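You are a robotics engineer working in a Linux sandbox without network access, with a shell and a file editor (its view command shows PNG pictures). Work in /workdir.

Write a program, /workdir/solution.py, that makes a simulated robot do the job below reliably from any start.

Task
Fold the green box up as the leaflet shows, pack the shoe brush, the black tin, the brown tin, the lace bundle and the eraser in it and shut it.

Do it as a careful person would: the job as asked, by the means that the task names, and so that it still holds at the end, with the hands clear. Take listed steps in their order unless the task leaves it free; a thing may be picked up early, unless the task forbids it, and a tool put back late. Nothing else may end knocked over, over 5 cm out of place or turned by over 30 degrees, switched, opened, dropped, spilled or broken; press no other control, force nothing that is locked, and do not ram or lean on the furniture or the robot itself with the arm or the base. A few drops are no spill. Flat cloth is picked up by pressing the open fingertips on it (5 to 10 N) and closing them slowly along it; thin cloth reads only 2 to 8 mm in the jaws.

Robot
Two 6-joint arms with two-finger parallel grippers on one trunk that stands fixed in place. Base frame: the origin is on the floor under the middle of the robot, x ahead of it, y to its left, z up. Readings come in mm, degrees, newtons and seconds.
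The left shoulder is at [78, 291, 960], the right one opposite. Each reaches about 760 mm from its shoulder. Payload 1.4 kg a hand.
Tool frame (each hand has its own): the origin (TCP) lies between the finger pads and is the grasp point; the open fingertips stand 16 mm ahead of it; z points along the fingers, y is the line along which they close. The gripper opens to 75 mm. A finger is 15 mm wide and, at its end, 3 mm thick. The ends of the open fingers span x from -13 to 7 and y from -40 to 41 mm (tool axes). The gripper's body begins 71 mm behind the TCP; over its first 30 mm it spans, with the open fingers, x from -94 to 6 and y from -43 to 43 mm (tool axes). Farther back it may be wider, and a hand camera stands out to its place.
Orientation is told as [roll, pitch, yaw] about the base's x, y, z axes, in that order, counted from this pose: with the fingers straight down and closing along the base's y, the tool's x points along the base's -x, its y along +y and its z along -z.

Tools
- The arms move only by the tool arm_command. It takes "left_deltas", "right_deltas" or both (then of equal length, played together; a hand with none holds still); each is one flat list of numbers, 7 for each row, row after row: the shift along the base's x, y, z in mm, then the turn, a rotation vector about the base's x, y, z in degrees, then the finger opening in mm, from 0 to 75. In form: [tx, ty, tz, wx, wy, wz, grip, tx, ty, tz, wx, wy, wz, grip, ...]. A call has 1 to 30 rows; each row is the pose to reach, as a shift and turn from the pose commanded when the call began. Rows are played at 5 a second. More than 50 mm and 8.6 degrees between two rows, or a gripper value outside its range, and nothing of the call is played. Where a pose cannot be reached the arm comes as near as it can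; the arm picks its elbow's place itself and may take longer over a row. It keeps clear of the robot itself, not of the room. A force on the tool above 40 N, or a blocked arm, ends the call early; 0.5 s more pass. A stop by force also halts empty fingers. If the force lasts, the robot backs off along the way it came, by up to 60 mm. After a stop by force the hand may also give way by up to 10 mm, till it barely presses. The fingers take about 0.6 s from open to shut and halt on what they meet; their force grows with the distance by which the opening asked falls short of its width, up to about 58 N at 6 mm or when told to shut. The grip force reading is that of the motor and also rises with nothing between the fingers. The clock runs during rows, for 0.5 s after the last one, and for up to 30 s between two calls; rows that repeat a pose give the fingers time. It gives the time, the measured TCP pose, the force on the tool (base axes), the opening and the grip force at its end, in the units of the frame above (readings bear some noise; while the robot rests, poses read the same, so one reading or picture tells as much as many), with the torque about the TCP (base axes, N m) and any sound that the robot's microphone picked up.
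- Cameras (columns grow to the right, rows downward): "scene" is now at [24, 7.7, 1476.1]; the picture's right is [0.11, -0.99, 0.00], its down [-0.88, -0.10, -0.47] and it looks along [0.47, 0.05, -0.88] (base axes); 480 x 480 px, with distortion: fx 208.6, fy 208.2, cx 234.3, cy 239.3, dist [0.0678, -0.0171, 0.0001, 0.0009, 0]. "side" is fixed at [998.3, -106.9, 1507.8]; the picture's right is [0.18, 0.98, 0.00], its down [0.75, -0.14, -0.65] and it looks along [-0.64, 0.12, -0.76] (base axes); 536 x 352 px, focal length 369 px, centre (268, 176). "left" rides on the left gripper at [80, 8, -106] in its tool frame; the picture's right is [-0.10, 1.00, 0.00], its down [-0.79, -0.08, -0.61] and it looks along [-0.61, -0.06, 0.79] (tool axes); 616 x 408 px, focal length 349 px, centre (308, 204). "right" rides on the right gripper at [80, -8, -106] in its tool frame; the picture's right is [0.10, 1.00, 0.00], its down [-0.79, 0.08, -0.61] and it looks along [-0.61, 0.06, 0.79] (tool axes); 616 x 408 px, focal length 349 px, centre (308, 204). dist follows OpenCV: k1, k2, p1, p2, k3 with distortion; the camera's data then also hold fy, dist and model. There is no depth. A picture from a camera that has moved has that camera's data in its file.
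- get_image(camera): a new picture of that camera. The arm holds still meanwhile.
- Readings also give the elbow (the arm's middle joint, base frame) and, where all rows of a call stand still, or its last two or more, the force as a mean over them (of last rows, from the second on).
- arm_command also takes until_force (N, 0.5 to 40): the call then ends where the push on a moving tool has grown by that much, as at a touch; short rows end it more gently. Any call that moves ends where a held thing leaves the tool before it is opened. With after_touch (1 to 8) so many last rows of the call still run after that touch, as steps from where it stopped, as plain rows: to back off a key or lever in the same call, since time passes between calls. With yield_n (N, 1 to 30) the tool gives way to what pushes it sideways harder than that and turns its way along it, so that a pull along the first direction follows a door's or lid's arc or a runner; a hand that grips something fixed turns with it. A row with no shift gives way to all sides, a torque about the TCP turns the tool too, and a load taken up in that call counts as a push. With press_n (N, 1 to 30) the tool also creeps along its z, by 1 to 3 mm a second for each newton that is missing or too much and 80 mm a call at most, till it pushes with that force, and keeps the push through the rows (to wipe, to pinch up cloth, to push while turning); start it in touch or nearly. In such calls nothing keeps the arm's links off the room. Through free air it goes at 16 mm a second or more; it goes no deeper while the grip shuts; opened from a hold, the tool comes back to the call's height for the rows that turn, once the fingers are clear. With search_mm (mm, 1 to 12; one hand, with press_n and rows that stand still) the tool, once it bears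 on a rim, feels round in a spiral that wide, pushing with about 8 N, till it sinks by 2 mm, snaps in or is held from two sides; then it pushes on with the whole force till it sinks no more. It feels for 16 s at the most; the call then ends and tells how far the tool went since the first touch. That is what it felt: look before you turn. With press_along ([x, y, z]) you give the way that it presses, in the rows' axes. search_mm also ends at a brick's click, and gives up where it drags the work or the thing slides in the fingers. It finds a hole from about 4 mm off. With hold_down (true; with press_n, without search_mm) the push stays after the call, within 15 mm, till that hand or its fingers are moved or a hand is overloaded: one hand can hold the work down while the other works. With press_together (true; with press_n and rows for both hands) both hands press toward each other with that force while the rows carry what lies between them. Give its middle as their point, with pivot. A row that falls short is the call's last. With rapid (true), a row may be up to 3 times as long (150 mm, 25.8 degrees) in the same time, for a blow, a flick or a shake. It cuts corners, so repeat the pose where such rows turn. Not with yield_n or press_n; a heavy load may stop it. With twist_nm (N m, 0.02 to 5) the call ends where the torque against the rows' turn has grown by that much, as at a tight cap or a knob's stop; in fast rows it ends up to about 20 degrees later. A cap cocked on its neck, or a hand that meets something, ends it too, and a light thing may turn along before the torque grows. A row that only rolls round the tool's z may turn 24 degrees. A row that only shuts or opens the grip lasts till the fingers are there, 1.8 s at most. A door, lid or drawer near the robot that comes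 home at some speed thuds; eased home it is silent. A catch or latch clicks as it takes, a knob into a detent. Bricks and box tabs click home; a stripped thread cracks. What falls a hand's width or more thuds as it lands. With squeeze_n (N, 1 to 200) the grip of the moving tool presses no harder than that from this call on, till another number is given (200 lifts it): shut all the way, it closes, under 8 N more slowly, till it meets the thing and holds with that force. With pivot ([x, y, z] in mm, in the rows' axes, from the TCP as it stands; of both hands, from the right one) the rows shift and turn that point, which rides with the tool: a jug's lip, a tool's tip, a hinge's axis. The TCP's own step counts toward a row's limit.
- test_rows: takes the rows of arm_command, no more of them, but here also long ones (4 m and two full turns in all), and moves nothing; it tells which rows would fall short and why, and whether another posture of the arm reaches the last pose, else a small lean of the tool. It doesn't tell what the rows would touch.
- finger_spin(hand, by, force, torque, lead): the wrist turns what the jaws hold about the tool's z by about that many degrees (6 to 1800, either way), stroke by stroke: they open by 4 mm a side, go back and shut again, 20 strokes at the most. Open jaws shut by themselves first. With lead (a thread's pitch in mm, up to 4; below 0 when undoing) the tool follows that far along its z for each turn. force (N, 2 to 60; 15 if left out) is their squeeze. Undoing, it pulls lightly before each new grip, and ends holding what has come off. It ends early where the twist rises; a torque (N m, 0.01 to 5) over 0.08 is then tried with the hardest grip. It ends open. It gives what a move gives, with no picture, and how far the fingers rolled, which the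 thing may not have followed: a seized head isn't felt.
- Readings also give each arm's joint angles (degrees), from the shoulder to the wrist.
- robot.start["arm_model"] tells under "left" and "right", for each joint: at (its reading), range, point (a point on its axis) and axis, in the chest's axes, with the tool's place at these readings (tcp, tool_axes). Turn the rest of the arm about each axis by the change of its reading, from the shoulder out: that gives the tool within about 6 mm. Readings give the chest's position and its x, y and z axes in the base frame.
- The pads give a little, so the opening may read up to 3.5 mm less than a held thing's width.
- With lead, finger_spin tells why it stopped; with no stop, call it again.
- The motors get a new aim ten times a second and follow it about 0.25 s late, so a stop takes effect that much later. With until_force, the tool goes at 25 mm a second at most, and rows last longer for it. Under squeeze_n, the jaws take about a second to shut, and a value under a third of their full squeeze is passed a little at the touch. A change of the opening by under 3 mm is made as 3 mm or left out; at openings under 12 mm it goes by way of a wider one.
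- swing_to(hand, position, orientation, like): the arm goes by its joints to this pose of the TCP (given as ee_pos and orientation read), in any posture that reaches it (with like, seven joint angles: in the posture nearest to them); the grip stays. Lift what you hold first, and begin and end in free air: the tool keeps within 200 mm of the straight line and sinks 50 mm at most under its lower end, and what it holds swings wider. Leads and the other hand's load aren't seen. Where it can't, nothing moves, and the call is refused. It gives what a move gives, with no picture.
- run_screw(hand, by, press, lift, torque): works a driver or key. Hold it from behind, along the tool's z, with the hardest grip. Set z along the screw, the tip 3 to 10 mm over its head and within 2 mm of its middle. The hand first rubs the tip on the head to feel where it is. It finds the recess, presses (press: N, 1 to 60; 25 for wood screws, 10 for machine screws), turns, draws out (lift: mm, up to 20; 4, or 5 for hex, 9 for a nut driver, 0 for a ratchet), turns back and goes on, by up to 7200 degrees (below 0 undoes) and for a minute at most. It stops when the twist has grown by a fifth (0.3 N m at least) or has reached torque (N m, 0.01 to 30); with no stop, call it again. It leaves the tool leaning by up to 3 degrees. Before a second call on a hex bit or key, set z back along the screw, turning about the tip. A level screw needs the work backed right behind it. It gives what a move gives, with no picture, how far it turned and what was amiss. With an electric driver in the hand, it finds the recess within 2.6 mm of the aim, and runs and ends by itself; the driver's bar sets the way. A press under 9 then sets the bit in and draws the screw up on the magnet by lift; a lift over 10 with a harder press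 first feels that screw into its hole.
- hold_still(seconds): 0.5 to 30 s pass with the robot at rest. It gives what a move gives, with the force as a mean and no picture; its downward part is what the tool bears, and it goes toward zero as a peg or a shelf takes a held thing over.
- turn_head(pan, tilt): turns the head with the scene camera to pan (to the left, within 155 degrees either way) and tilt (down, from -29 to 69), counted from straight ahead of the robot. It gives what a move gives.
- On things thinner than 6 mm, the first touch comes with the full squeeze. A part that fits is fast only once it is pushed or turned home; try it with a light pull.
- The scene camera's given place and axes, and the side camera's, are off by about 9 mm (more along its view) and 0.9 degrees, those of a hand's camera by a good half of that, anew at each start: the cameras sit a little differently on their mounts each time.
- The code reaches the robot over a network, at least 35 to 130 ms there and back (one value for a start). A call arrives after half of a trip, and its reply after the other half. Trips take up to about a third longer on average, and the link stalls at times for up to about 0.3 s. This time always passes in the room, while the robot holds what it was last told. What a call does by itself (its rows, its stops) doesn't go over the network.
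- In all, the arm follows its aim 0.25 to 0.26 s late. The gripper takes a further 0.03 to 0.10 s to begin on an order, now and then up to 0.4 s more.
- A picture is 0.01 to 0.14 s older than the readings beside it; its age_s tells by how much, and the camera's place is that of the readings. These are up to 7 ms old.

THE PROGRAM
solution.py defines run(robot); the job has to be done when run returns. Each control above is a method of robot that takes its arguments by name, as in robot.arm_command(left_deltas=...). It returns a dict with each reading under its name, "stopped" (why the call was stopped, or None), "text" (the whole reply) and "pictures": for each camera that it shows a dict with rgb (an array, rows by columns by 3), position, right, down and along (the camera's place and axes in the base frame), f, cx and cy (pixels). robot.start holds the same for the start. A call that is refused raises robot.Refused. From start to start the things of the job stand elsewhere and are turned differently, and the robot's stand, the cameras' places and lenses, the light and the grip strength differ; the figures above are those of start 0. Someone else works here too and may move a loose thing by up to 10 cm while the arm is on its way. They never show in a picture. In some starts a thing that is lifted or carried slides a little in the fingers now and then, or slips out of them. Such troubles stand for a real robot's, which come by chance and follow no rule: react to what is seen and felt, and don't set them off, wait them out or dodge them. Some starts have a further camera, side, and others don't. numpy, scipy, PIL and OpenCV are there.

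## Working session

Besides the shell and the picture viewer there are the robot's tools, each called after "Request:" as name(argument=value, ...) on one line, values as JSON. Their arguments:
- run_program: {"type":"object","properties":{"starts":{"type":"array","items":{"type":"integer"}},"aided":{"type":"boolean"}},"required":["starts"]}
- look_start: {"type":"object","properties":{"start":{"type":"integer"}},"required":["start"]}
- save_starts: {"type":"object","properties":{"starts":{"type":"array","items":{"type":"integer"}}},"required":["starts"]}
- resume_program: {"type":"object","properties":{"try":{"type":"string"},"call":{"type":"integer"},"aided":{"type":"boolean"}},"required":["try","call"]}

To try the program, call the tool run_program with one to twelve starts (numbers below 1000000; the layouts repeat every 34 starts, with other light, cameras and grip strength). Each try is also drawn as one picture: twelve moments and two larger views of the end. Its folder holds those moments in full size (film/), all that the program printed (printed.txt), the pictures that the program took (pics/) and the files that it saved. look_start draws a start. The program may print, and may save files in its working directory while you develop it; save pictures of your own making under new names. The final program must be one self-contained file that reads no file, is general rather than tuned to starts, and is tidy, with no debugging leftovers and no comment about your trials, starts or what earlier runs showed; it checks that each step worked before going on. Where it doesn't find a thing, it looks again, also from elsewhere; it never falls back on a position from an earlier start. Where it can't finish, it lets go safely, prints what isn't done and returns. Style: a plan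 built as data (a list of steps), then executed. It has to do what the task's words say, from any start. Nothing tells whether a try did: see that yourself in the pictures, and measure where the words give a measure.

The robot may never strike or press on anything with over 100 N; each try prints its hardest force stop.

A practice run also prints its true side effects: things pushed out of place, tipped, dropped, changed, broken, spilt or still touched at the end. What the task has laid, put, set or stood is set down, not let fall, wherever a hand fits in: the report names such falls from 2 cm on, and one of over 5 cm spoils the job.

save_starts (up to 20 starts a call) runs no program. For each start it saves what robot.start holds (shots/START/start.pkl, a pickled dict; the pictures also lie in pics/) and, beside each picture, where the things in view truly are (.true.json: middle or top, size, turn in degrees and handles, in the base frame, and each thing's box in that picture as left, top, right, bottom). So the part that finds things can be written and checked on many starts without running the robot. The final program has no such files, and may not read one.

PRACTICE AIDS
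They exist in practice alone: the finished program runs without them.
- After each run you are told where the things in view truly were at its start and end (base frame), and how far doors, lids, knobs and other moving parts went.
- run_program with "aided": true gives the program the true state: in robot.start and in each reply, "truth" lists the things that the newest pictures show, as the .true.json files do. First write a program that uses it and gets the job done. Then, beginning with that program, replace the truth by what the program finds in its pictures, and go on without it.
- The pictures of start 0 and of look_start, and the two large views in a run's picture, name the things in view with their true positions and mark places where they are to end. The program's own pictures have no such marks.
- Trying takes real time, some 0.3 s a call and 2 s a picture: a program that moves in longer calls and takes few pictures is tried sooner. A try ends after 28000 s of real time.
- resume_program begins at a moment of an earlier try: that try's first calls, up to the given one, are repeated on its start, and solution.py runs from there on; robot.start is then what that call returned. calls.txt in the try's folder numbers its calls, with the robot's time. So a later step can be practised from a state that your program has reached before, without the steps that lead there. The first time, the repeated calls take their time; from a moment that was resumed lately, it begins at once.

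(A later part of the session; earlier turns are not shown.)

```bash
cd /workdir; cat src/g_folding.py
```

```text
# ---------------------------------------------------------------- folding with two hands

def pressing(box, hold, force=(0, 0, 0), height=0):
    """The waypoint at which shut fingers press on a spot of the box, or hover over it."""
    spot, turn = hold
    return way(box.place(spot) + height * Z, PRESSES[turn], 0, force, PRESS_TIPS[turn])


def resistance(box, name, angle):
    """The moment with which a crease, at rest as in this box, resists being bent to an angle."""
    _, out, _, outline = PANELS[name]
    rest = max(box.folds[name], 0)
    before = rest / .55 + 9
    yielding = np.interp(max(angle, before), [0, 20, 50, 65, 100, 130], [0, 1.7, 1.8, 1.6, 1.15, .95]) / 1000
    return np.ptp(outline @ cross(out, Z)) * yielding * np.clip((angle - rest) / (before - rest), 0, 1)


def folding_force(box, name, point, moment):
    """The least force at a point that has this moment about a crease."""
    origin, axis = box.crease(name)
    sweep = cross(axis, point - origin)
    return 1000 * moment * sweep / dot(sweep, sweep)


def meeting(box, name, p, R, points, heading):
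    """The fingertip comes toward p along a heading: where it first touches the panel, and with which of its points."""
    axes, origin = box.frames[name]
    outline = PANELS[name][3]
    start = p + (points - points[points[:, 2] > 15.9].mean(0)) @ R.T
    sides = np.array([outline.min(0) - CARD / 2 * Z, outline.max(0) + CARD / 2 * Z])
    crossings = (sides[:, None] - (start - origin) @ axes) / (heading @ axes + 1e-9)
    enter, leave = crossings.min(0).max(1), crossings.max(0).min(1)
    enter[enter > leave] = np.inf
    if enter.min() == np.inf:
        raise Trouble(f"the fingers would miss the {name}")
    first = enter < enter.min() + .4
    return start[first].mean(0) + enter.min() * heading, points[first].mean(0)


def stroke(function):
    """The moves that a function makes can be told apart, and worked out anew for the box as it is seen later."""
    def make(box, *arguments):
        move = function(box, *arguments)
        move.name = repr([function.__name__] + [a for a in arguments if not isinstance(a, list)])
        move.arguments, move.anew = arguments, lambda box: make(box, *arguments)
        return move
    return make


class Move:
    """One way to do a stroke: waypoints for a hand in named parts, the box at each, and the panels it may touch."""

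    def __init__(self, touches, cost=0.):
        self.touches, self.cost = touches, cost
        self.ways, self.boxes, self.parts, self.tips = [], [], {}, {}
        self.held, self.helpers = 999, []   # the other hand holds the box for so many waypoints, and may help after them

    def add(self, part, box, p, R, grip, force=(0, 0, 0), tip=TIP, moment=(0, 0, 0)):
        self.ways.append(way(p, R, grip, force, tip, moment))
        self.boxes.append(box)
        self.parts.setdefault(part, []).append(self.ways[-1])
        self.tips[part] = tip

    def kept(self):
        """The waypoints that matter for planning: those that lie apart, and the one with the greatest force."""
        p, R, _, wrench = (np.array(part) for part in zip(*self.ways))
        marks, kept = np.c_[p, 120 * R[:, :, 0], 120 * R[:, :, 2], 5 * wrench[:, :3]], [0]
        while (far := cdist(marks, marks[kept]).min(1)).max() > 22:
            kept.append(far.argmax())
        return np.array(sorted({*kept, norm(wrench[:, :3]).argmax()}))

    def keys(self):
        return *(np.array(part)[self.kept] for part in zip(*self.ways)), [self.boxes[i] for i in self.kept]

    def fit(self):
        """How much room the box leaves to the hand."""
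        room = []
        for p, R, grip, _, box in zip(*self.keys):
            raised = [block for block in box.blocks(self.touches) if block[0][2] > TABLE + 5] + [BEAM]
            room += [gaps(hand_balls(p, R, grip), box.blocks() + [TABLETOP])[FINGERS:].min() + 8,
                     5 * distances(p + fingers(grip)[::3] @ R.T, raised[:-1] or [COLUMN]).min()]
        return min(room)

    def swept(self, hand):
        return hand.balls(hand.solve(*self.keys[:2]), self.keys[2])

    def elsewhere(self, places):
        """The key waypoints if the box stood at each of these places (x, y, yaw), or at one for each waypoint."""
        (p, R, grip, wrench, _), box = self.keys, self.boxes[0]
        places = places.reshape(len(places), -1, 3)
        turn = yawed(places[..., 2] - box.yaw)
        return (apply(turn, p - box.origin) + places * [1, 1, 0] + TABLE * Z, turn @ R, grip,
                np.concatenate([apply(turn, wrench[:, :3]), apply(turn, wrench[:, 3:])], -1))


class Folder(Watcher):
    """Chooses which hand works and how the other one holds the box down, and brings both there."""

    def __init__(self, robot):
        super().__init__(robot)
        self.hold, self.tried = None, collections.Counter()

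    def rate(self, hand, move, places):
        """How much room a move leaves to a hand's arm, in mm, with the box at each place; and the arm's postures."""
        p, R, grip, wrench = move.elsewhere(places)
        a = hand.solve(p, R)
        free = 3 * hand.room(a).min(1) - 999 * (abs(np.diff(a, axis=1)).max((1, 2)) > 100)
        good, free = free > 3, np.minimum(free, 0)
        if good.any():
            aim, balls = hand.aim(a[good], hand.torques(a[good], wrench[good])), hand.balls(a[good], grip)
            free[good] = np.min([3 * hand.room(a[good]), 3 * hand.room(aim), 3 * hand.slack(a[good], aim) + 8,
                                 65 - 5 * abs(aim - hand.aim(a[good]))[..., 3],
                                 gaps(balls, self.furniture).min(-1) - 5, tucked(balls) - 15,
                                 (balls[..., 2] - RADII)[..., HAND:].min(-1) - TABLE - 10,
                                 gaps(hand.aimed_balls(aim, grip), [BEAM]).min(-1) + 3], (0, 2))
        return np.minimum(free, min(move.fit, 30) if free.max() > 0 else 0) - move.cost, a

    def holds(self, hand, spots, force, boxes):
        """The ways to press with shut fingers on one of these spots of the box, wherever these boxes stand."""
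        which, turn = np.divmod(np.arange(len(spots) * len(PRESSES)), len(PRESSES))
        free, swept = np.full(len(which), 30.), np.zeros((len(which), 0, len(RADII), 3))
        for _, group in itertools.groupby(boxes, lambda box: (box.x, box.y, box.yaw)):
            group = list(group)
            raised = [b for box in group for b in box.blocks() if b[0][2] > TABLE + 4] + [BEAM]
            R, lever = PRESSES[turn], apply(PRESSES, PRESS_TIPS)[turn]
            p = group[0].place(spots)[which] - lever
            a = hand.solve(p, R)
            free = np.min([free, 3 * hand.room(a), 3 * hand.room(hand.solve(p + 30 * Z, R)), self.inland(p + lever)], 0)
            which, turn, free, swept, a, lever = (part[free > 8] for part in (which, turn, free, swept, a, lever))
            aim, plain = (hand.aim(a, hand.torques(a, np.c_[np.tile(f, (len(a), 1)), cross(lever / 1000, f)]))
                          for f in (force, force * Z))
            balls, aimed = hand.balls(a, 0.), hand.aimed_balls(aim, 0.)
            free = np.min([free, gaps(balls, self.furniture).min(-1) - 5, gaps(aimed, [BEAM]).min(-1),
                           3 * hand.room(aim), 3 * hand.slack(a, np.array([aim, plain])).min(0), gaps(balls, raised)[:, 4:].min(-1) + 8,
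                           gaps(balls, [TABLETOP])[:, FINGERS:].min(-1)], 0)
            hovering = hand.aimed_balls(hand.aim(a), 0.) + 30 * Z
            swept = np.concatenate([swept, np.stack([balls, aimed, hand.aimed_balls(plain, 0.), hovering], 1)], 1)
            which, turn, free, swept, a = (part[free > 3] for part in (which, turn, free, swept, a))
        return free - .01 * abs(a - hand.target).max(1, initial=0), swept, np.array(spots, float)[which], turn

    def helper(self, hand, move, place, known):
        """The best move, with its score, by which the other hand helps while a hand stays at the end of its own move."""
        other, places = self.other(hand), np.array([place], float)
        if (other, "helpers") not in known:
            rated = [(self.rate(other, helper, places), helper) for helper in move.helpers]
            known[other, "helpers"] = [(score, other.balls(a[[0, -1]], 0.), helper) for ((score,), (a,)), helper in rated if score > 0]
        p, R, grip, _ = move.elsewhere(places)
        busy = hand.balls(hand.solve(p[0, -3:], R[0, -3:]), grip[-3:])
        return max(((min(score, between(balls, busy).min() - 12 - helper.cost), helper) for score, balls, helper in known[other, "helpers"]),
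                   key=lambda pair: pair[0], default=(0, None))

    def choose(self, moves, place, spots=None, press=0, hands=None):
        """With the box at a place: the best score, its hand and move, and with spots the other hand's hold."""
        places = np.array([place], float)
        rated = [(.6 ** self.tried[move.name], *self.rate(hand, move, places), hand, move) for move in moves for hand in hands or self.hands]
        best, known, weighed = (0, None, None, None), {}, collections.Counter()
        for trust, (score,), (a,), hand, move in sorted(rated, key=lambda r: -r[0] * r[1][0]):
            if trust * score > best[0] + 1 and move.helpers:
                score = min(score, self.helper(hand, move, place, known)[0])
            if trust * score <= best[0] + 1 or weighed[hand] > 14:
                continue
            weighed[hand] += 1
            p, _, grip, wrench = move.elsewhere(places)
            boxes = [Box(*(b.where + place - move.boxes[0].where), b.folds) for b in move.keys[4]]
            swept, hold = hand.balls(a, grip), None
            score = min(score, min(gaps(b, box.blocks())[-12:].min() for b, box in zip(swept, boxes)) - 5 - move.cost)
            if spots is not None:
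                held = sum(move.kept < move.held)
                p, wrench, grip, a, swept, boxes = p[0, :held], wrench[0, :held], grip[:held], a[:held], swept[:held], boxes[:held]
                other, forces = self.other(hand), wrench[:, :3] * [1, 1, 0]
                if other not in known:
                    known[other] = self.holds(other, spots, -press * Z - .7 * forces[norm(forces).argmax()], boxes[::-2])
                room, balls, spot, turn = known[other]
                twist = abs(cross((p - boxes[0].place(spot)[:, None]) / 1000, forces)[..., 2] + wrench[:, 5]).max(1)
                scores = np.minimum(np.minimum(room, 75 - 100 * twist) - move.cost, score + .001 * room)
                good = scores > best[0]
                if not good.any():
                    continue
                aimed = hand.aimed_balls(hand.aim(a, hand.torques(a, wrench)), grip)
                for k, these in enumerate((swept, aimed, aimed, aimed[[0, -1]])):
                    good = scores > best[0]
                    scores[good] = np.minimum(scores[good], between(balls[good, k], these) - 10 - move.cost)
                score, hold = scores.max(), (spot[scores.argmax()], turn[scores.argmax()])
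            if trust * score > best[0]:
                best = trust * score, hand, move, hold
        return best

    def space(self, boxes, places):
        """How far the box in these shapes stays from everything else, and within the table, at each place."""
        box, rims = boxes[0], np.concatenate([b.rim() for b in boxes])
        rims[rims[:, 2] < TABLE + 58, 2] = TABLE   # the walls pass under the beam
        free = distances(box.carried(rims, places), self.furniture + [COLUMN]).min(1)
        return np.minimum(free, self.inland(box.carried(box.on("base", [(0, 0, 0)]), places)[:, 0]) - 70)

    def places(self, middle, size, count):
        """Places around a middle to which the box can be slid in a straight line."""
        box, here, found = self.box, self.box.where, [middle[None]]
        least = min(self.space([box], here[None])[0] - 1, 6)
        while len(found) < count / 10 and sum(map(len, found)) < count:
            places = middle + self.random.uniform(-size, size, (1000, 3)) * [1, 1.2, .55]
            for share, needed in ((1, 7), (.5, least), (.25, least), (.75, least)):
                places = places[self.space([box], here + share * (places - here)) > needed]
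            found.append(places)
        return np.concatenate(found)[:count]

    def survey(self, moves, spots=None, press=0):
        """The best score with its place, among those to which the box can be slid."""
        here, found = self.box.where, []
        wide = self.places(here, 190, 400)
        for hand in self.hands:
            best = -99, here
            for size, trials in ((None, 14), (40, 8), (15, 5)):
                places = self.places(best[1], size, 100) if size else wide
                effort = norm((places - here) * [1, 1, 3]) / 60
                bounds = np.max([self.rate(hand, move, places)[0] for move in moves], 0)
                bounds = np.minimum(bounds, 3 * self.space(moves[0].boxes[::6], places)) - effort
                for _ in range(trials):
                    i = bounds.argmax()
                    if bounds[i] < best[0] + 2:
                        break
                    score = min(self.choose(moves, places[i], spots, press, [hand])[0] - effort[i], bounds[i])
                    best = max(best, (score, places[i]), key=lambda pair: pair[0])
                    bounds -= np.exp(-(norm((places - places[i]) * [1, 1, 3]) / (size or 70) * 2) ** 2) * (bounds[i] - score + 1)
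                if best[0] > 17:
                    break
            found.append(best)
        return max(found, key=lambda pair: pair[0])

    def aside(self, hand, swept, boxes):
        """A near posture for an idle hand, out of the way of the other arm's postures and of the box in these shapes."""
        noise = self.random.normal(size=(300, 6)) * self.random.uniform(size=(300, 1)) * [45, 25, 25, 20, 15, 0]
        goals = np.r_[[hand.target], hand.target + noise[:150], hand.parked + noise[150:]]
        goals = goals[hand.room(goals) > 5]
        free = self.clearance(hand, goals, hand.grip, [block for box in boxes for block in box.blocks()], swept)
        if free.max() < 12:
            raise Trouble(f"the {hand.name} hand cannot make way")
        return goals[(2 * np.minimum(free, 40) - abs(goals - hand.target).max(1) / 3).argmax()], hand.grip

    def begin(self, hand, move, hold, press=0):
        """Bring a hand to a move's first waypoint, and press the box down with the other one; gives the move as it is now."""
        if hand is None:
            raise Trouble("the hands find no room to work")
        other = self.other(hand)
        self.tried[move.name] += 1
        goal = other.posture(pressing(self.box, hold, height=30)) if hold else self.aside(other, move.swept(hand), move.keys[4])
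        self.travel({other: goal, hand: hand.posture(move.ways[0])})
        self.glance()
        if hold:
            self.hold = other, hold, press
            self.press({other: hold}, press)
        return hand, move.anew(self.box)

    def press(self, holds, force):
        self.move({hand: [pressing(self.box, hold, height=5)] for hand, hold in holds.items()}, step=12)
        self.move({hand: [pressing(self.box, hold, -f * Z) for f in (3, force)] for hand, hold in holds.items()}, step=3)

    def lift_off(self, holds):
        self.move({hand: [pressing(self.box, hold, height=h) for h in (0, 30)] for hand, hold in holds.items()}, step=12)

    def work(self, hand, waypoints, step=8, shift=0, rest=1, **options):
        """Move a hand while the one that holds the box pushes back against it."""
        rows = hand.line([(p + shift, *more) for p, *more in waypoints], step)
        tracks = {hand: rows + rows[-1:] * rest}
        if self.hold:
            other, hold, press = self.hold
            tracks[other] = [(other.target, 0, pressing(self.box, hold, -press * Z - wrench[:3] * [.7, .7, 0])[3])
                             for _, _, wrench in tracks[hand]]
        self.play(tracks, **options)

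    def unhold(self):
        if self.hold:
            (hand, hold, _), self.hold = self.hold, None
            self.lift_off({hand: hold})

    def slide(self, x, y, yaw):
        """Slide the box over the table with a fingertip of each hand."""
        box = self.box
        change = np.array([x - box.x, y - box.y, wrap(yaw - box.yaw)])
        count = int(max(norm(change[:2]) / 10, abs(change[2]) / 3)) + 2
        boxes = [Box(*([box.x, box.y, box.yaw] + change * t), box.folds) for t in np.linspace(0, 1, count)]
        spots = [(u, v, CARD) for u in (-60, 60) for v in (-55, 60)]
        spots += [(u, v, CARD) for u in (-60, 60) for v, name in ((-175, "front"), (120, "back"), (180, "back"), (250, "back"))
                  if box.folds[name] < 2]
        (room, balls, spot, turn), (room2, balls2, spot2, turn2) = (
            self.holds(hand, spots, -10 * Z + 4 * unit(change * [1, 1, 0]), [boxes[0], boxes[count // 2], boxes[-1]])
            for hand in self.hands)
        best = 3, None
        for i in np.random.default_rng(0).permutation(len(room))[:60 if len(room2) else 0]:
            apart = np.min([between(balls2[:, k], balls[i, k]) for k in range(balls.shape[1])], 0)
            scores = np.minimum(np.minimum(room2, apart - 10), room[i]) * np.minimum(norm(spot2 - spot[i]) / 320, 1) ** 2
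            if scores.max() > best[0]:
                best = scores.max(), {self.left: (spot[i], turn[i]), self.right: (spot2[scores.argmax()], turn2[scores.argmax()])}
        holds = best[1]
        if not holds:
            raise Trouble("the hands cannot slide the box there")
        self.travel({hand: hand.posture(pressing(box, hold, height=30)) for hand, hold in holds.items()})
        self.glance()
        self.press(holds, 10)
        drags = {hand: 5 * unit(boxes[-1].place(hold[0]) - boxes[-2].place(hold[0])) for hand, hold in holds.items()}
        self.move({hand: [pressing(b, hold, -10 * Z + 5 * unit(b.place(hold[0]) - a.place(hold[0])))
                          for a, b in zip(boxes, boxes[1:])] for hand, hold in holds.items()}, step=12, rest=2)
        self.box = boxes[-1]
        for _ in range(4):
            lags = {hand: (self.box.place(spot) - hand.at(PRESS_TIPS[turn])) * [1, 1, 0] for hand, (spot, turn) in holds.items()}
            if max(map(norm, lags.values())) < 4:
                break
            drags = {hand: drags[hand] + unit(lag) * min(.2 * norm(lag), 2) for hand, lag in lags.items()}
            self.move({hand: [pressing(self.box, hold, drags[hand] - 10 * Z)] for hand, hold in holds.items()}, rest=2)
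        self.lift_off(holds)
```

```bash
cd /workdir; cat src/h_strokes.py src/i_packing.py
```

```text
# ---------------------------------------------------------------- the strokes


def settled(angle):
    """The angle to which a crease springs back after it was held at this one."""
    return np.interp(angle, [0, 13, 15.5, 20, 42, 64, 95, 146, 180], [0, .5, 1.4, 4.5, 18.5, 33, 55, 86.7, 107])


def morph(a, b, step):
    """The shapes on the way from one box to another."""
    most = max(abs(b.folds[name] - a.folds[name]) for name in PANELS)
    return [a.folded({name: a.folds[name] + (b.folds[name] - a.folds[name]) * t for name in PANELS})
            for t in spread(0, 1, step / most)]


def bent(box, name, angle, load, squeeze):
    """The box with a panel pushed to an angle at the far edge; the creases on the way to that edge give a little."""
    give = min(angle - box.folds[name], 20) * load
    give *= .5 + .0045 * squeeze * min(give, 15)
    more = {"front": {"top": 1, "inner": .9}}.get(name, {})
    return box.folded({name: angle, **{other: box.folds[other] + share * give for other, share in more.items()}})


@stroke
def spanning(box, name, v, flip, lean):
    """One finger stands on the base while the other one squeezes the edge of a flat side; the hand tilts and bends it up."""
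    out, axis, top = PANELS[name][1], box.crease(name)[1], 28
    outward, stand = box.R @ out, box.place(89 * out + (0, v, CARD))
    level = attitude(-Z, flip * axis) @ rot(-lean * Y)
    side = np.sign(dot(level[:, 1], outward))
    move = Move(family(name) + ["base"], abs(lean) / 3)

    def add(part, angle, press, pull=0, moment=0., grip=None, height=0):
        now = box.folded({name: angle})
        chord = now.on(name, 154.4 * out + (0, v, -CARD / 2)) - stand
        R = rot(atan2(chord[2], dot(chord, outward)) * axis) @ level
        tip = np.array([6.5 * np.sign(lean), -side * (grip or norm(chord)) / 2, 16])
        move.add(part, now, stand + height * Z, R, grip or 50, -press * Z - pull * outward, tip, moment * axis)

    flat, rest = np.clip(box.folds[name], 0, 3), settled(top)
    for part, press, height in (("near", 0, 30), ("press", 0, 5), ("press", 3, 0), ("press", 22, 0)):
        add(part, flat, press, 0, -.016 * press, 75, height)
    add("squeeze", flat, 22, 2, -.3)
    for angle in spread(flat + 2, top, 2):
        add("lift", angle, 22, 5, min(.026 * (angle - flat), .26))
    for angle in spread(top, rest, 6)[1:]:
        add("ease", angle, 14, 0, .2 * (angle - rest) / (top - rest))
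    add("open", rest, 2, grip=75)
    add("away", rest, 0, grip=75, height=45)
    return move


def span_moves(box, name):
    return [spanning(box, name, v, flip, lean) for v in (-70, -35, 0, 35, 70) for flip in (1, -1) for lean in (0, 12, -12, 24)]


@stroke
def lifting(box, name, leaf, spot, flip, skew, lean, stages):
    """A finger's pad pushes the edge of a flat panel and lifts it by friction.

    Each stage bends the crease farther, lets it spring back and so leaves the finger more room under the edge.
    """
    out, spot, grip = PANELS[leaf][1], np.array([*spot, -CARD / 2]), 50
    outward = box.R @ out
    R = attitude(-Z * cos(8) - outward * sin(8), flip * cross(Z, outward) * cos(skew) - outward * sin(skew))
    R = R @ rot(-lean * Y)
    side = np.sign(dot(R[:, 1], outward))
    pad = (RIM + grip / 2 * Y) * [1, side, 1]
    end = np.array([6.5 * np.sign(lean or skew), side * grip / 2, 16])
    move = Move(family(name) + ["base"], .3 * skew + .3 * abs(lean))
    move.add("near", box, box.on(leaf, spot) + 9 * outward + 35 * Z, R, grip, tip=end)
    stages = [(top, squeeze) for top, squeeze in stages[:-1] if settled(top) + 2 > box.folds[name]] + [stages[-1]]
    for stage, (top, squeeze) in enumerate(stages):
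        edge = box.on(leaf, spot)
        depth = np.clip(edge[2] - TABLE, 0, 12)
        down = -3 * Z * (depth < 12)
        for part, shift, force in (("sink", 9 * outward + 6 * Z, 0 * Z), ("sink", 8 * outward + 2 * Z, 0 * Z),
                                   ("sink", 7 * outward, down / 3), ("sink", 7 * outward, down), ("meet", 7 * outward, down),
                                   ("meet", 0 * Z, down - squeeze * outward), ("meet", 0 * Z, down / 3 - squeeze * outward)):
            move.add(f"{part} {stage}", box, edge - depth * Z + shift, R, grip, force, end)

        def push(part, angle, load):
            now = bent(box, name, angle, load, squeeze)
            axes, p = now.frames[leaf][0], now.on(leaf, spot)
            tip = end - depth * Z
            if axes[2, 2] < 0:
                p, tip = meeting(now, leaf, now.on(leaf, spot - depth * out), R, pad, axes[:, 2])
            force = folding_force(now, name, p, load * resistance(box, name, angle))
            origin, axis = now.crease(name)
            force -= squeeze * np.interp(angle, [25, 65], [1, 0]) * unit(p - origin - dot(p - origin, axis) * axis)
            move.add(part, now, p, R, grip, force, tip)

        for angle in spread(box.folds[name], top, top / 12 + 1.5):
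            push(f"lift {stage}", angle, 1)
        rest = settled(top)
        for angle in spread(top, rest + 3.5 - 23 * (top > 100), top / 8 + 2)[1:]:
            push(f"ease {stage}", angle, max((angle - rest) / (top - rest), 0) * .8)
        box = box.folded({name: rest})
        p, R, grip, _ = move.ways[-1]
        move.add(f"ease {stage}", move.boxes[-1], p, R, grip, tip=0 * Z)
        move.add(f"ease {stage}", box, p + 10 * outward, R, grip, tip=0 * Z)
    box = box.folded({ear: -14 for ear in family(name) if "ear" in ear})
    move.add("away", box, p + 15 * outward + 40 * Z, R, grip, tip=0 * Z)
    return move


STANCES = [(0, 0), (12, 0), (24, 0), (0, 20), (15, 20), (0, -18)]   # the skew and the lean of a lifting finger


def side_moves(box, name):
    return [lifting(box, name, name, (PANELS[name][1][0] * 154.4, v), flip, *stance, ((153, 6),))
            for v in (-70, -35, 0, 35, 70) for flip in (1, -1) for stance in STANCES]


def front_moves(box):
    return [lifting(box, "front", "inner", (u, -203.3), flip, *stance, ((13.5, 8.5), (42, 4), (88, 3)))
            for u in (-85, -25, 25, 85) for flip in (1, -1) for stance in STANCES if stance[0] < 20]


@stroke
def pinching(box, name, spot, heading, flip, top, steady, brushes=()):
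    """The fingers pinch a panel at a spot, pointing along a heading in its plane, and turn it about its crease.

    Meanwhile the other creases stand as in `steady`, and the fingers may brush some other panels.
    """
    heading, spot = np.array([cos(heading), sin(heading), 0]), np.array([*spot, 0])
    relative = attitude(heading, flip * cross(Z, heading))
    move = Move([name, *brushes], max(146 - top, 0) / 5)

    def add(part, now, grip, load=0., back=0):
        p, moment = now.on(name, spot - back * heading), load * resistance(box, name, now.folds[name])
        move.add(part, now, p, now.frames[name][0] @ relative, grip, tip=8 * Z, moment=moment * now.crease(name)[1])

    add("near", box, 30, back=45)
    add("meet", box, 30)
    add("shut", box, 0)
    folded, rest = box.folded({**steady, name: top}), box.folded({name: settled(top)})
    for now in morph(box, folded, 8):
        add("fold", now, 0, 1)
    for now in morph(folded, rest, 10)[1:]:
        add("ease", now, 0, .8 * (now.folds[name] - settled(top)) / (top - settled(top)))
    add("open", move.boxes[-1], 20)
    add("away", move.boxes[-1], 20, back=45)
    return move


def ear_moves(box, name):
    """Where the wrist cannot roll all the way, an ear is folded in two strokes."""
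    side, out = PANELS[name][:2]
    s, e = PANELS[side][1][0], out[1]
    return [pinching(box, name, (s * 143, e * 132), atan2(e * sin(slant), -s * cos(slant)), flip, top, {side: 87})
            for slant in (0, -15, 15) for flip in (1, -1) for top in (146, 120, 95) if top > box.folds[name] / .595 + 20]


@stroke
def rolling(box, u, flip, slant, helpers):
    """The back and then the tip of one finger roll the front wall's flap over the ears; both fingers pinch it home."""
    inward, along = box.R @ Y, box.R @ X
    R = attitude(-Z * cos(slant) + along * sin(slant), flip * along)
    side, spot = np.sign(dot(R[:, 1], inward)), np.array([u, -190, -CARD / 2])
    move = Move(family("front") + ["base", "left front ear", "right front ear"], abs(slant) / 10)
    rest, move.helpers = [box.folds[name] for name in ("front", "top", "inner")], helpers
    shapes = np.array([rest, [90, rest[1] + 10, rest[2] + 8], [90, 45, 15], [90, 75, 15], [90, 90, 30], [90, 90, 60], [90, 90, 88]])

    def push(part, stage, load=1, off=0, up=0):
        front, top, inner = (np.interp(stage, range(len(shapes)), column) for column in shapes.T)
        now = box.folded(dict(front=front, top=top, inner=inner))
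        normal, spot_now = now.frames["inner"][0][:, 2], now.on("inner", spot)
        grip = 58 if stage < 4 else dot(spot_now - box.origin, inward) + np.interp(stage, [4, 4.5], [99, 93])
        p, tip = meeting(now, "inner", spot_now, R, (RIM + grip / 2 * Y) * [1, side, 1], normal)
        force = load * normal * np.interp(stage, [0, 1, 1.3, 2, 6], [0, 2.7, 5, 7, 7.5])
        force[:2] *= np.interp(stage, [4, 4.5], [1, 0])
        move.add(part, now, p - off * inward + up * Z, R, grip, force, tip)

    push("near", 0, 0, 12, 40)
    push("push", 0, 0, 12)
    for stage in spread(0, 4, .25):
        push("push", stage)
    for stage in spread(4, 6, .25)[1:]:
        push("roll", stage)
    now = move.boxes[-1]
    for part, grip, height in (("pinch", 0, 17), ("open", 25, 17), ("away", 25, 80)):
        move.add(part, now, box.place((u, -88, height)), R, grip)
    return move


def roll_moves(box):
    helpers = ridge_moves(box.folded(dict(front=90, top=90, inner=88)))
    return [rolling(box, u, flip, slant, helpers) for u in (-65, -35, 35, 65) for flip in (1, -1) for slant in (-20, 0, 20) if -flip * u < 50]


@stroke
def ridging(box, u, lean, flip, twist):
    """Shut fingers press the ridge of the rolled front wall down, so that its tabs drop into their slots."""
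    R = box.R @ attitude(-Z * cos(lean) + X * sin(lean), flip * Y * cos(twist) + X * sin(twist))
    move = Move(family("front") + ["left front ear", "right front ear"], abs(twist) / 5 + abs(lean) / 10)
    for part, height, force in (("near", 28, 0), ("press", 4, 0), ("press", 0, 4), ("press", 0, 24), ("harder", 0, 29),
                                ("away", 0, 0), ("away", 30, 0)):
        move.add(part, box, box.place((u, -87, 56 + height)), R, 0, -force * Z, lowest(R, fingers(0)))
    return move


def ridge_moves(box):
    return [ridging(box, u, lean, flip, twist) for u in (-80, -50, 50, 80) for lean in (-10, 0, 12, 25) * np.sign([-u])
            for flip in (1, -1) for twist in (-30, 0, 30)]


@stroke
def carrying(box, course, wall, along, slant, flip):
    """The fingers pinch a wall from above and lead the box along a course of places and folds."""
    boxes = [Box(*(where + (box.where - course[0][0]) * share), {**box.folds, **folds})
             for (where, folds), share in zip(course, np.linspace(1, 0, len(course)))]
    out, distance = PANELS[wall][1:3]
    heading = -out * cos(slant) + cross(Z, out) * sin(slant)
    spot = out * (distance + 21) + cross(Z, out) * along + 3.5 * Z * (wall == "front")
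    relative = attitude(heading, flip * cross(Z, heading))
    touches = family(wall) + ["base", "left front ear", "right front ear"] if wall == "front" else [wall]
    move = Move(touches, 8 * (wall == "front"))

    def add(part, now, grip, back=0):
        tipped = np.clip(now.folds["base"] / 20, 0, 1) * (now.folds["base"] + 1 > now.folds["back"])
        moment = tipped * resistance(boxes[0], "back", now.folds["back"])
        p = now.on(wall, spot - back * heading) + 2 * Z * (part == "carry")
        move.add(part, now, p, now.frames[wall][0] @ relative, grip, -2.5 * moment * Z, TIP, -moment * now.R[:, 0])

    add("near", boxes[0], 30, 55)
    add("meet", boxes[0], 30)
    add("shut", boxes[0], 0)
    for box in boxes:
        add("carry", box, 0)
    top = np.argmax([box.folds["base"] for box in boxes])
    move.parts["there"], move.parts["back"] = move.parts["carry"][:top + 1], move.parts["carry"][top:]
    add("open", boxes[-1], 30)
    add("away", boxes[-1], 30, 55)
    return move


def carry_moves(box, course, slants=(-30, -15, 0, 15, 30), spots=(-40, 0, 40)):
    return [carrying(box, course, wall, along, slant, flip) for wall in ("left", "right", "front") if box.folds[wall] > 70
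            for along in spots for slant in slants for flip in (1, -1)]


def tipping(box, top=80):
    """The folds with which the tray is tipped onto its back wall (progress 0 to 1) and set down again (1 to 2)."""
    rest = settled(.87 * top) - 3
    up = [((a / top) ** 1.3, {"base": a, "back": max(a, box.folds["back"])}) for a in spread(0, top, 10)]
    down = [(1 + max(1 - a / rest, 0), {"base": a, "back": max(a, rest)})
            for a in np.r_[spread(top, rest, 15)[1:], spread(rest, 0, 8)[1:]]]
    progress, folds = zip(*up, *down)
    return np.array(progress), folds


@stroke
def swinging(box, leaf, spot, flip, slant, lean, end):
    """The pad of an open finger pushes the lid up and over by its far edge, and lets it spring back."""
    R = box.R @ rot(lean * X) @ attitude(-Z * cos(slant) + X * sin(slant), flip * X)
    side, spot, backward = np.sign(dot(R[:, 1], box.R[:, 1])), np.array([*spot, -CARD / 2]), box.R[:, 1]
    move = Move(family("back") + ["base"], abs(slant) / 10 + (60 - end) / 4)

    def push(part, back, lid, load=0., shift=0):
        now = box.folded(dict(back=back, lid=lid))
        p, tip = now.on(leaf, spot), np.array([0, side * 37.5, -4])
        if back + lid > 90 + lean:
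            p, tip = now.on(leaf, spot - 20 * Y), tip + 20 * Z
        move.add(part, now, p + shift, R, 75, folding_force(now, "lid", p, load * .3), tip)

    back, lid = box.folds["back"], box.folds["lid"]
    push("near", back, lid, shift=12 * backward - 45 * R[:, 2])
    push("push", back, lid, shift=12 * backward)
    for t in np.linspace(0, 1, 9):
        push("push", back + (90 - back) * t, lid + 13 * t, .8 * t ** .5)
    for angle in spread(lid + 13, end, 8)[1:]:
        push("push", 90, angle, 1)
    for t in np.linspace(0, 1, 9)[1:]:
        push("ease", 90 - 45 * t, end + (settled(end) - 3 - end) * t, .8 * (1 - t))
    push("away", 45, settled(end) - 3, shift=20 * backward)
    push("away", 45, settled(end) - 3, shift=20 * backward + 45 * Z)
    return move


def swing_moves(box):
    return [swinging(box, "tuck", (u, 362), flip, slant, lean, end) for u in (-60, 0, 60) for flip in (1, -1)
            for slant in (-20, 0, 20) for lean in (-20, 0) for end in (60, 40)]


def wing_moves(box, name):
    """Near the end of the fold only slanted fingers have room between the wing and the lid."""
    s = PANELS[name][1][0]
    return [pinching(box, name, (s * 136, 289), -90 - s * slant, flip, top, {**steady, "tuck": -25 * (top > 140)}, ["tuck", "lid"])
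            for top, flip, slants in ((162, -s, (8, 20, 35, 60)), (162, s, (24, 40, 60)), (100, -s, (0, 30, 50)), (100, s, (0, 20)))
            for slant in slants for steady in ({}, {"back": 65}, {"back": 85}) if top > box.folds[name] / .595 + 20]


def tuck_moves(box):
    return [pinching(box, "tuck", (side * u, 345), side * slant - 90, flip, top, steady) for flip in (1, -1) for side in (1, -1)
            for u, slant in ((-40, 40), (0, 40), (0, 15), (40, 20)) for top in (146, 130, 116) for steady in ({}, {"back": 24})]


@stroke
def shutting(box, u, flip, slant, lean):
    """One finger pushes the lid over and down while the other one hooks the tuck in behind the front wall."""
    move = Move(family("back") + ["base"], abs(slant) / 10)
    backward = box.R[:, 1]

    def push(part, back, lid, tuck=None, force=None, shift=0, tilt=None):
        now = box.folded(dict(back=back, lid=lid, tuck=tuck or box.folds["tuck"]))
        tilt = np.interp(back + lid, [60, 150], [lean, 24]) if tilt is None else tilt
        R = box.R @ rot(tilt * X) @ attitude(-Z * cos(slant) + X * sin(slant), flip * X)
        side, grip = np.sign(dot(R[:, 1], backward)), move.ways[-1][2] if move.ways else 75
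        p, depth = now.on("lid", (u, 317.5, -CARD / 2)), 42
        if back + lid > 90 + tilt:
            p, depth = now.on("lid", (u, 317.5 - 42, -CARD / 2)), 0
        if tuck:
            normal = now.frames["tuck"][0][:, 2]
            grip = min(dot(p - now.on("tuck", (u, 340, -CARD / 2)), normal) / dot(side * R[:, 1], normal), 75)
        force = folding_force(now, "lid", p, .27) if force is None else force
        move.add(part, now, p + shift, R, grip, force, np.array([0, side * grip / 2, 16 - depth]))

    back, lid = box.folds["back"], box.folds["lid"]
    push("near", back, lid, None, 0 * Z, 16 * backward + 75 * (Z * cos(lean) - backward * sin(lean)))
    push("over", back, lid, None, 0 * Z, 16 * backward)
    for t in np.linspace(0, 1, 9):
        push("over", back + (90 - back) * t, lid + 18 * t)
    for angle in spread(lid + 18, 58, 6)[1:]:
        push("over", 90, angle)
    move.held = len(move.ways)
    push("hook", 90, 64)
    for angle, tuck in ((68, 85), (71, 95), (74, 102)):
        push("hook", 90, angle, tuck)
    push("enter", 90, 77, 104, -4 * Z)
    push("enter", 90, 79, 104, -7 * Z)
    push("down", 90, 79, None, -5 * Z, tilt=14)
    for angle, tilt in ((82, 5), (86, -5), (90, -12)):
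        push("down", 90, angle, None, -5 * Z, tilt=tilt)
    push("press", 90, 90, None, -14 * Z, tilt=-12)
    push("away", 90, 90, None, 0 * Z, tilt=-12)
    push("away", 90, 90, None, 0 * Z, 50 * Z, -12)
    return move


def shut_moves(box):
    return [shutting(box, u, flip, slant, lean) for u in (-50, 0, 50) for flip in (1, -1) for slant in (0, -15, 15) for lean in (-30, -10)]
# ---------------------------------------------------------------- packing

DOWN = attitude(-Z, -X)
GRIP = np.array([-2, 0, 8.])   # the point of the tool that lies in the middle of a held thing
SQUEEZE = 20
# Where the goods go in the tray (u, v, yaw); they leave room for the fingers, the lid's wings and its tuck.
ARRANGEMENTS = [dict(zip(GOODS, np.array(slots) * [side, 1, 1])) for side in (1, -1) for slots in (
    [(-28, -36, 0), (-57, 33, 0), (6, 33, 0), (64, 35, 90), (60, -36, 0)],
    [(-28, -36, 0), (-57, 33, 0), (6, 33, 0), (64, -22, 90), (60, 52, 0)])]
Grips = collections.namedtuple("Grips", "score width offset lean tilt R middle height")


@functools.cache
def stances(name, spare):
    """The ways to hold one of the goods that lies at the origin, with the fingers opened by so much more than it is wide.

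    Also gives the openings, and points along the fingers' edges. A far thing is taken higher up, so that the hand can
    lean more before its camera meets the table.
    """
    length, width, height, _ = GOODS[name]
    turns = range(0, 360, 10 if length == width else 90 if length < 60 else 180)
    offsets = np.array([0, -.25, .25, -.5, .5]) * (length - 40) if length > 60 else (0, -7)
    tilts = (0,) if length == width else (0, -7, 7, -14, 14)
    leans = [(lean, 0) for lean in range(-14, 50, 7)] + [(53, 0), (56, 0), (56, 5), (58, 5)]
    turn, offset, tilt, lean, up = np.array([(*a, *b) for a in itertools.product(turns, offsets, tilts) for b in leans], float).T
    R = yawed(turn) @ rot(tilt[:, None] * X) @ rot(-lean[:, None] * Y) @ DOWN
    held = np.where(turn % 180, length, width)
    opening = np.minimum(held + spare, 75)
    points = (fingers(0)[::4] + np.sign(fingers(9)[::4] * Y) * opening[:, None, None] / 2 - GRIP) @ R.swapaxes(1, 2)
    over, middle = 2.5 + up - points[..., 2].min(1), offset[:, None] * yawed(turn)[..., 0]
    score = np.minimum(3 * (height - 6 - up - (opening + held) / 2 * sin(abs(tilt))), 30)
    return Grips(score, held, offset, lean, tilt, R, middle, over), opening, points + (middle + over[:, None] * Z)[:, None]


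def above(p, R):
    """The place to which a thing is lifted, a little way back along the fingers."""
    return p + 75 * Z - 12 * R[..., 2]


def around(box, goods, name):
    """The walls of the tray and the other goods, as obstacles."""
    return box.blocks(["base"]) + [as_block(other, *where) for other, where in goods.items() if other != name]


class Packer(Folder):
    """Puts the goods into the tray."""

    arrangement = ARRANGEMENTS[0]

    def grips(self, hand, name, place, yaw, spare, blocks):
        """The ways in which a hand can hold one of the goods that lies at a place."""
        (score, held, offset, lean, tilt, R, middle, over), opening, points = stances(name, spare)
        R, middle = yawed(yaw) @ R, place + middle @ yawed(yaw).T
        p = middle + over[:, None] * Z - R @ GRIP
        a = hand.solve(np.array([p, above(p, R), p + 15 * Z - 55 * R[..., 2]]), R)
        score = np.minimum(score, 3 * hand.room(a).min(0))
        good = score > 0
        balls = hand.balls(a[:, good], opening[good])
        near = [block for block in blocks if distances(place, [block]) < 120] + [COLUMN]
        score[good] = np.min([score[good], gaps(balls, self.room).min((0, 2)) - 5, tucked(balls).min(0) - 15,
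                              gaps(balls, blocks)[..., FINGERS:].min((0, 2)),
                              2 * gaps(balls, [self.board, TABLETOP])[..., FINGERS:].min((0, 2)) + 4,
                              4 * distances(place + points[good] @ yawed(yaw).T, near).min(-1) - 4], 0)
        score *= 1 - abs(tilt) / 90 - abs(offset) / 2.5 / GOODS[name][0] - abs(lean - 10) / 300
        return Grips(*(part[score > 0] for part in (score, held, offset, lean, tilt, R, middle, over)))

    def transfer(self, name, slot, box, goods, hands=None):
        """The best way to bring one of the goods to a slot: score, hand, width held, and the waypoints here and there."""
        best, blocks = (0, None), around(box, goods, name)
        for hand in hands or self.hands:
            here = self.grips(hand, name, *goods[name], 18, blocks)
            if here.score.max(initial=0) <= best[0]:
                continue
            there = self.grips(hand, name, box.place((*slot[:2], CARD)), box.yaw + slot[2], 9, blocks)
            width, offset, lean, tilt = (abs(a[:, None] - b) for a, b in zip(here[1:5], there[1:5]))
            level = 30 - 99 * (width + offset) - (lean * GOODS[name][0] / 240) ** 2 - (tilt / 2.5) ** 2
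            scores = np.minimum(np.minimum(here.score[:, None], there.score), level)
            scores += (scores > 0) * (here.score[:, None] + there.score + level) / 20
            if scores.max(initial=0) > best[0]:
                i, j = np.unravel_index(scores.argmax(), scores.shape)
                best = scores[i, j], (hand, here.width[i], *((grips.middle[k] + here.height[i] * Z, grips.R[k])
                                                             for grips, k in ((here, i), (there, j))))
        return best

    def rate_arrangement(self, slots, names, box):
        """How much room the hands have while they pack these goods in this way, as far as they get."""
        goods, total = self.lying(box), 0
        for name in names:
            score = self.transfer(name, slots[name], box, goods)[0]
            if score <= 0:
                break
            goods[name] = box.place((*slots[name][:2], CARD)), box.yaw + slots[name][2]
            total += np.sqrt(18 * min(score, 18))
        return total / len(names)

    def packed(self, name):
        """Whether one of the goods lies in the tray, clear of where the wings and the tuck come down."""
        if name not in self.goods or not self.goods[name][0]:
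            return False
        u, v, _ = outline(name, *self.goods[name][1:]).T
        return abs(u).max() < 94 and v.min() > -70 and v.max() < 94

    def fetch(self, name, slot):
        """Bring a hand over one of the goods, look at it from there and choose how to move it."""
        for _ in range(3):
            before = self.lying()
            plan = self.transfer(name, slot, self.box, before)[1]
            if not plan:
                raise Trouble(f"the hands find no room to pack the {name}")
            hand, _, (p, R), (q, Q) = plan
            over, other = hand.posture(way(p + 15 * Z - 55 * R[:, 2], R, 75, tip=GRIP)), self.other(hand)
            swept = hand.balls(np.linspace(over[0], hand.posture(way(above(q, Q), Q, 75, tip=GRIP))[0], 8), 75.)
            self.travel({other: self.aside(other, swept, [self.box]), hand: over}, around(self.box, before, None))
            if not self.spot(self.picture(hand.name), name, before[name][0], 30, .25, .3):
                self.find_goods([name])
            elif cdist(outline(name, *before[name]), outline(name, *self.lying()[name])).min(1).max() < 18:
                return self.transfer(name, slot, self.box, self.lying(), [hand])[1] or plan
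        raise Trouble(f"the {name} does not lie still")

    def set_down(self, hand, p, R, width):
        """Set a held thing down with a light push and let go of it."""
        self.move({hand: [way(q, R, 0, tip=GRIP) for q in (above(p, R), p + 25 * Z)]}, 16, rest=0)
        self.move({hand: [way(p + 2 * Z, R, 0, tip=GRIP), way(p, R, 0, -3 * Z, GRIP)]}, 7, rest=2)
        self.carrying = False
        self.grasp(hand, min(width + 9, 75), squeeze_n=200)
        self.move({hand: [way(q, R, hand.grip, tip=GRIP) for q in (p + 3 * Z, above(p, R))]}, 16)

    def put(self, name):
        slot, box = self.arrangement[name], self.box
        hand, width, (p, R), (q, Q) = self.fetch(name, slot)
        opening, goods = min(width + 18, 75), self.lying()
        blocks = [(middle, axes, half + GOODS[name][0] / 5) for middle, axes, half in around(box, goods, name)]
        self.move({hand: [way(p + 25 * Z, R, opening, tip=GRIP), way(p, R, opening, tip=GRIP)]}, 9, rest=2)
        self.grasp(hand, 0, squeeze_n=SQUEEZE)
        self.furnish(but=name)
        if abs(hand.opening - width + 1.5) > 6:
            raise Trouble(f"the fingers did not get hold of the {name}")
        self.carrying = True
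        try:
            self.move({hand: [way(above(p, R), R, 0, tip=GRIP)]}, 16)
            self.travel({hand: hand.posture(way(above(q, Q), Q, 0, tip=GRIP))}, blocks, parking=False)
            self.glance()
            turn = self.box.R @ box.R.T
            self.set_down(hand, self.box.origin + turn @ (q - box.origin), turn @ Q, width)
        except Trouble:
            if self.carrying and hand.opening > width / 2:
                self.travel({hand: hand.posture(way(above(p, R), R, 0, tip=GRIP))}, blocks, parking=False)
                self.set_down(hand, p, R, width)
            raise
        self.goods[name] = True, np.r_[slot[:2], CARD], slot[2]
        self.find_goods([name])
```

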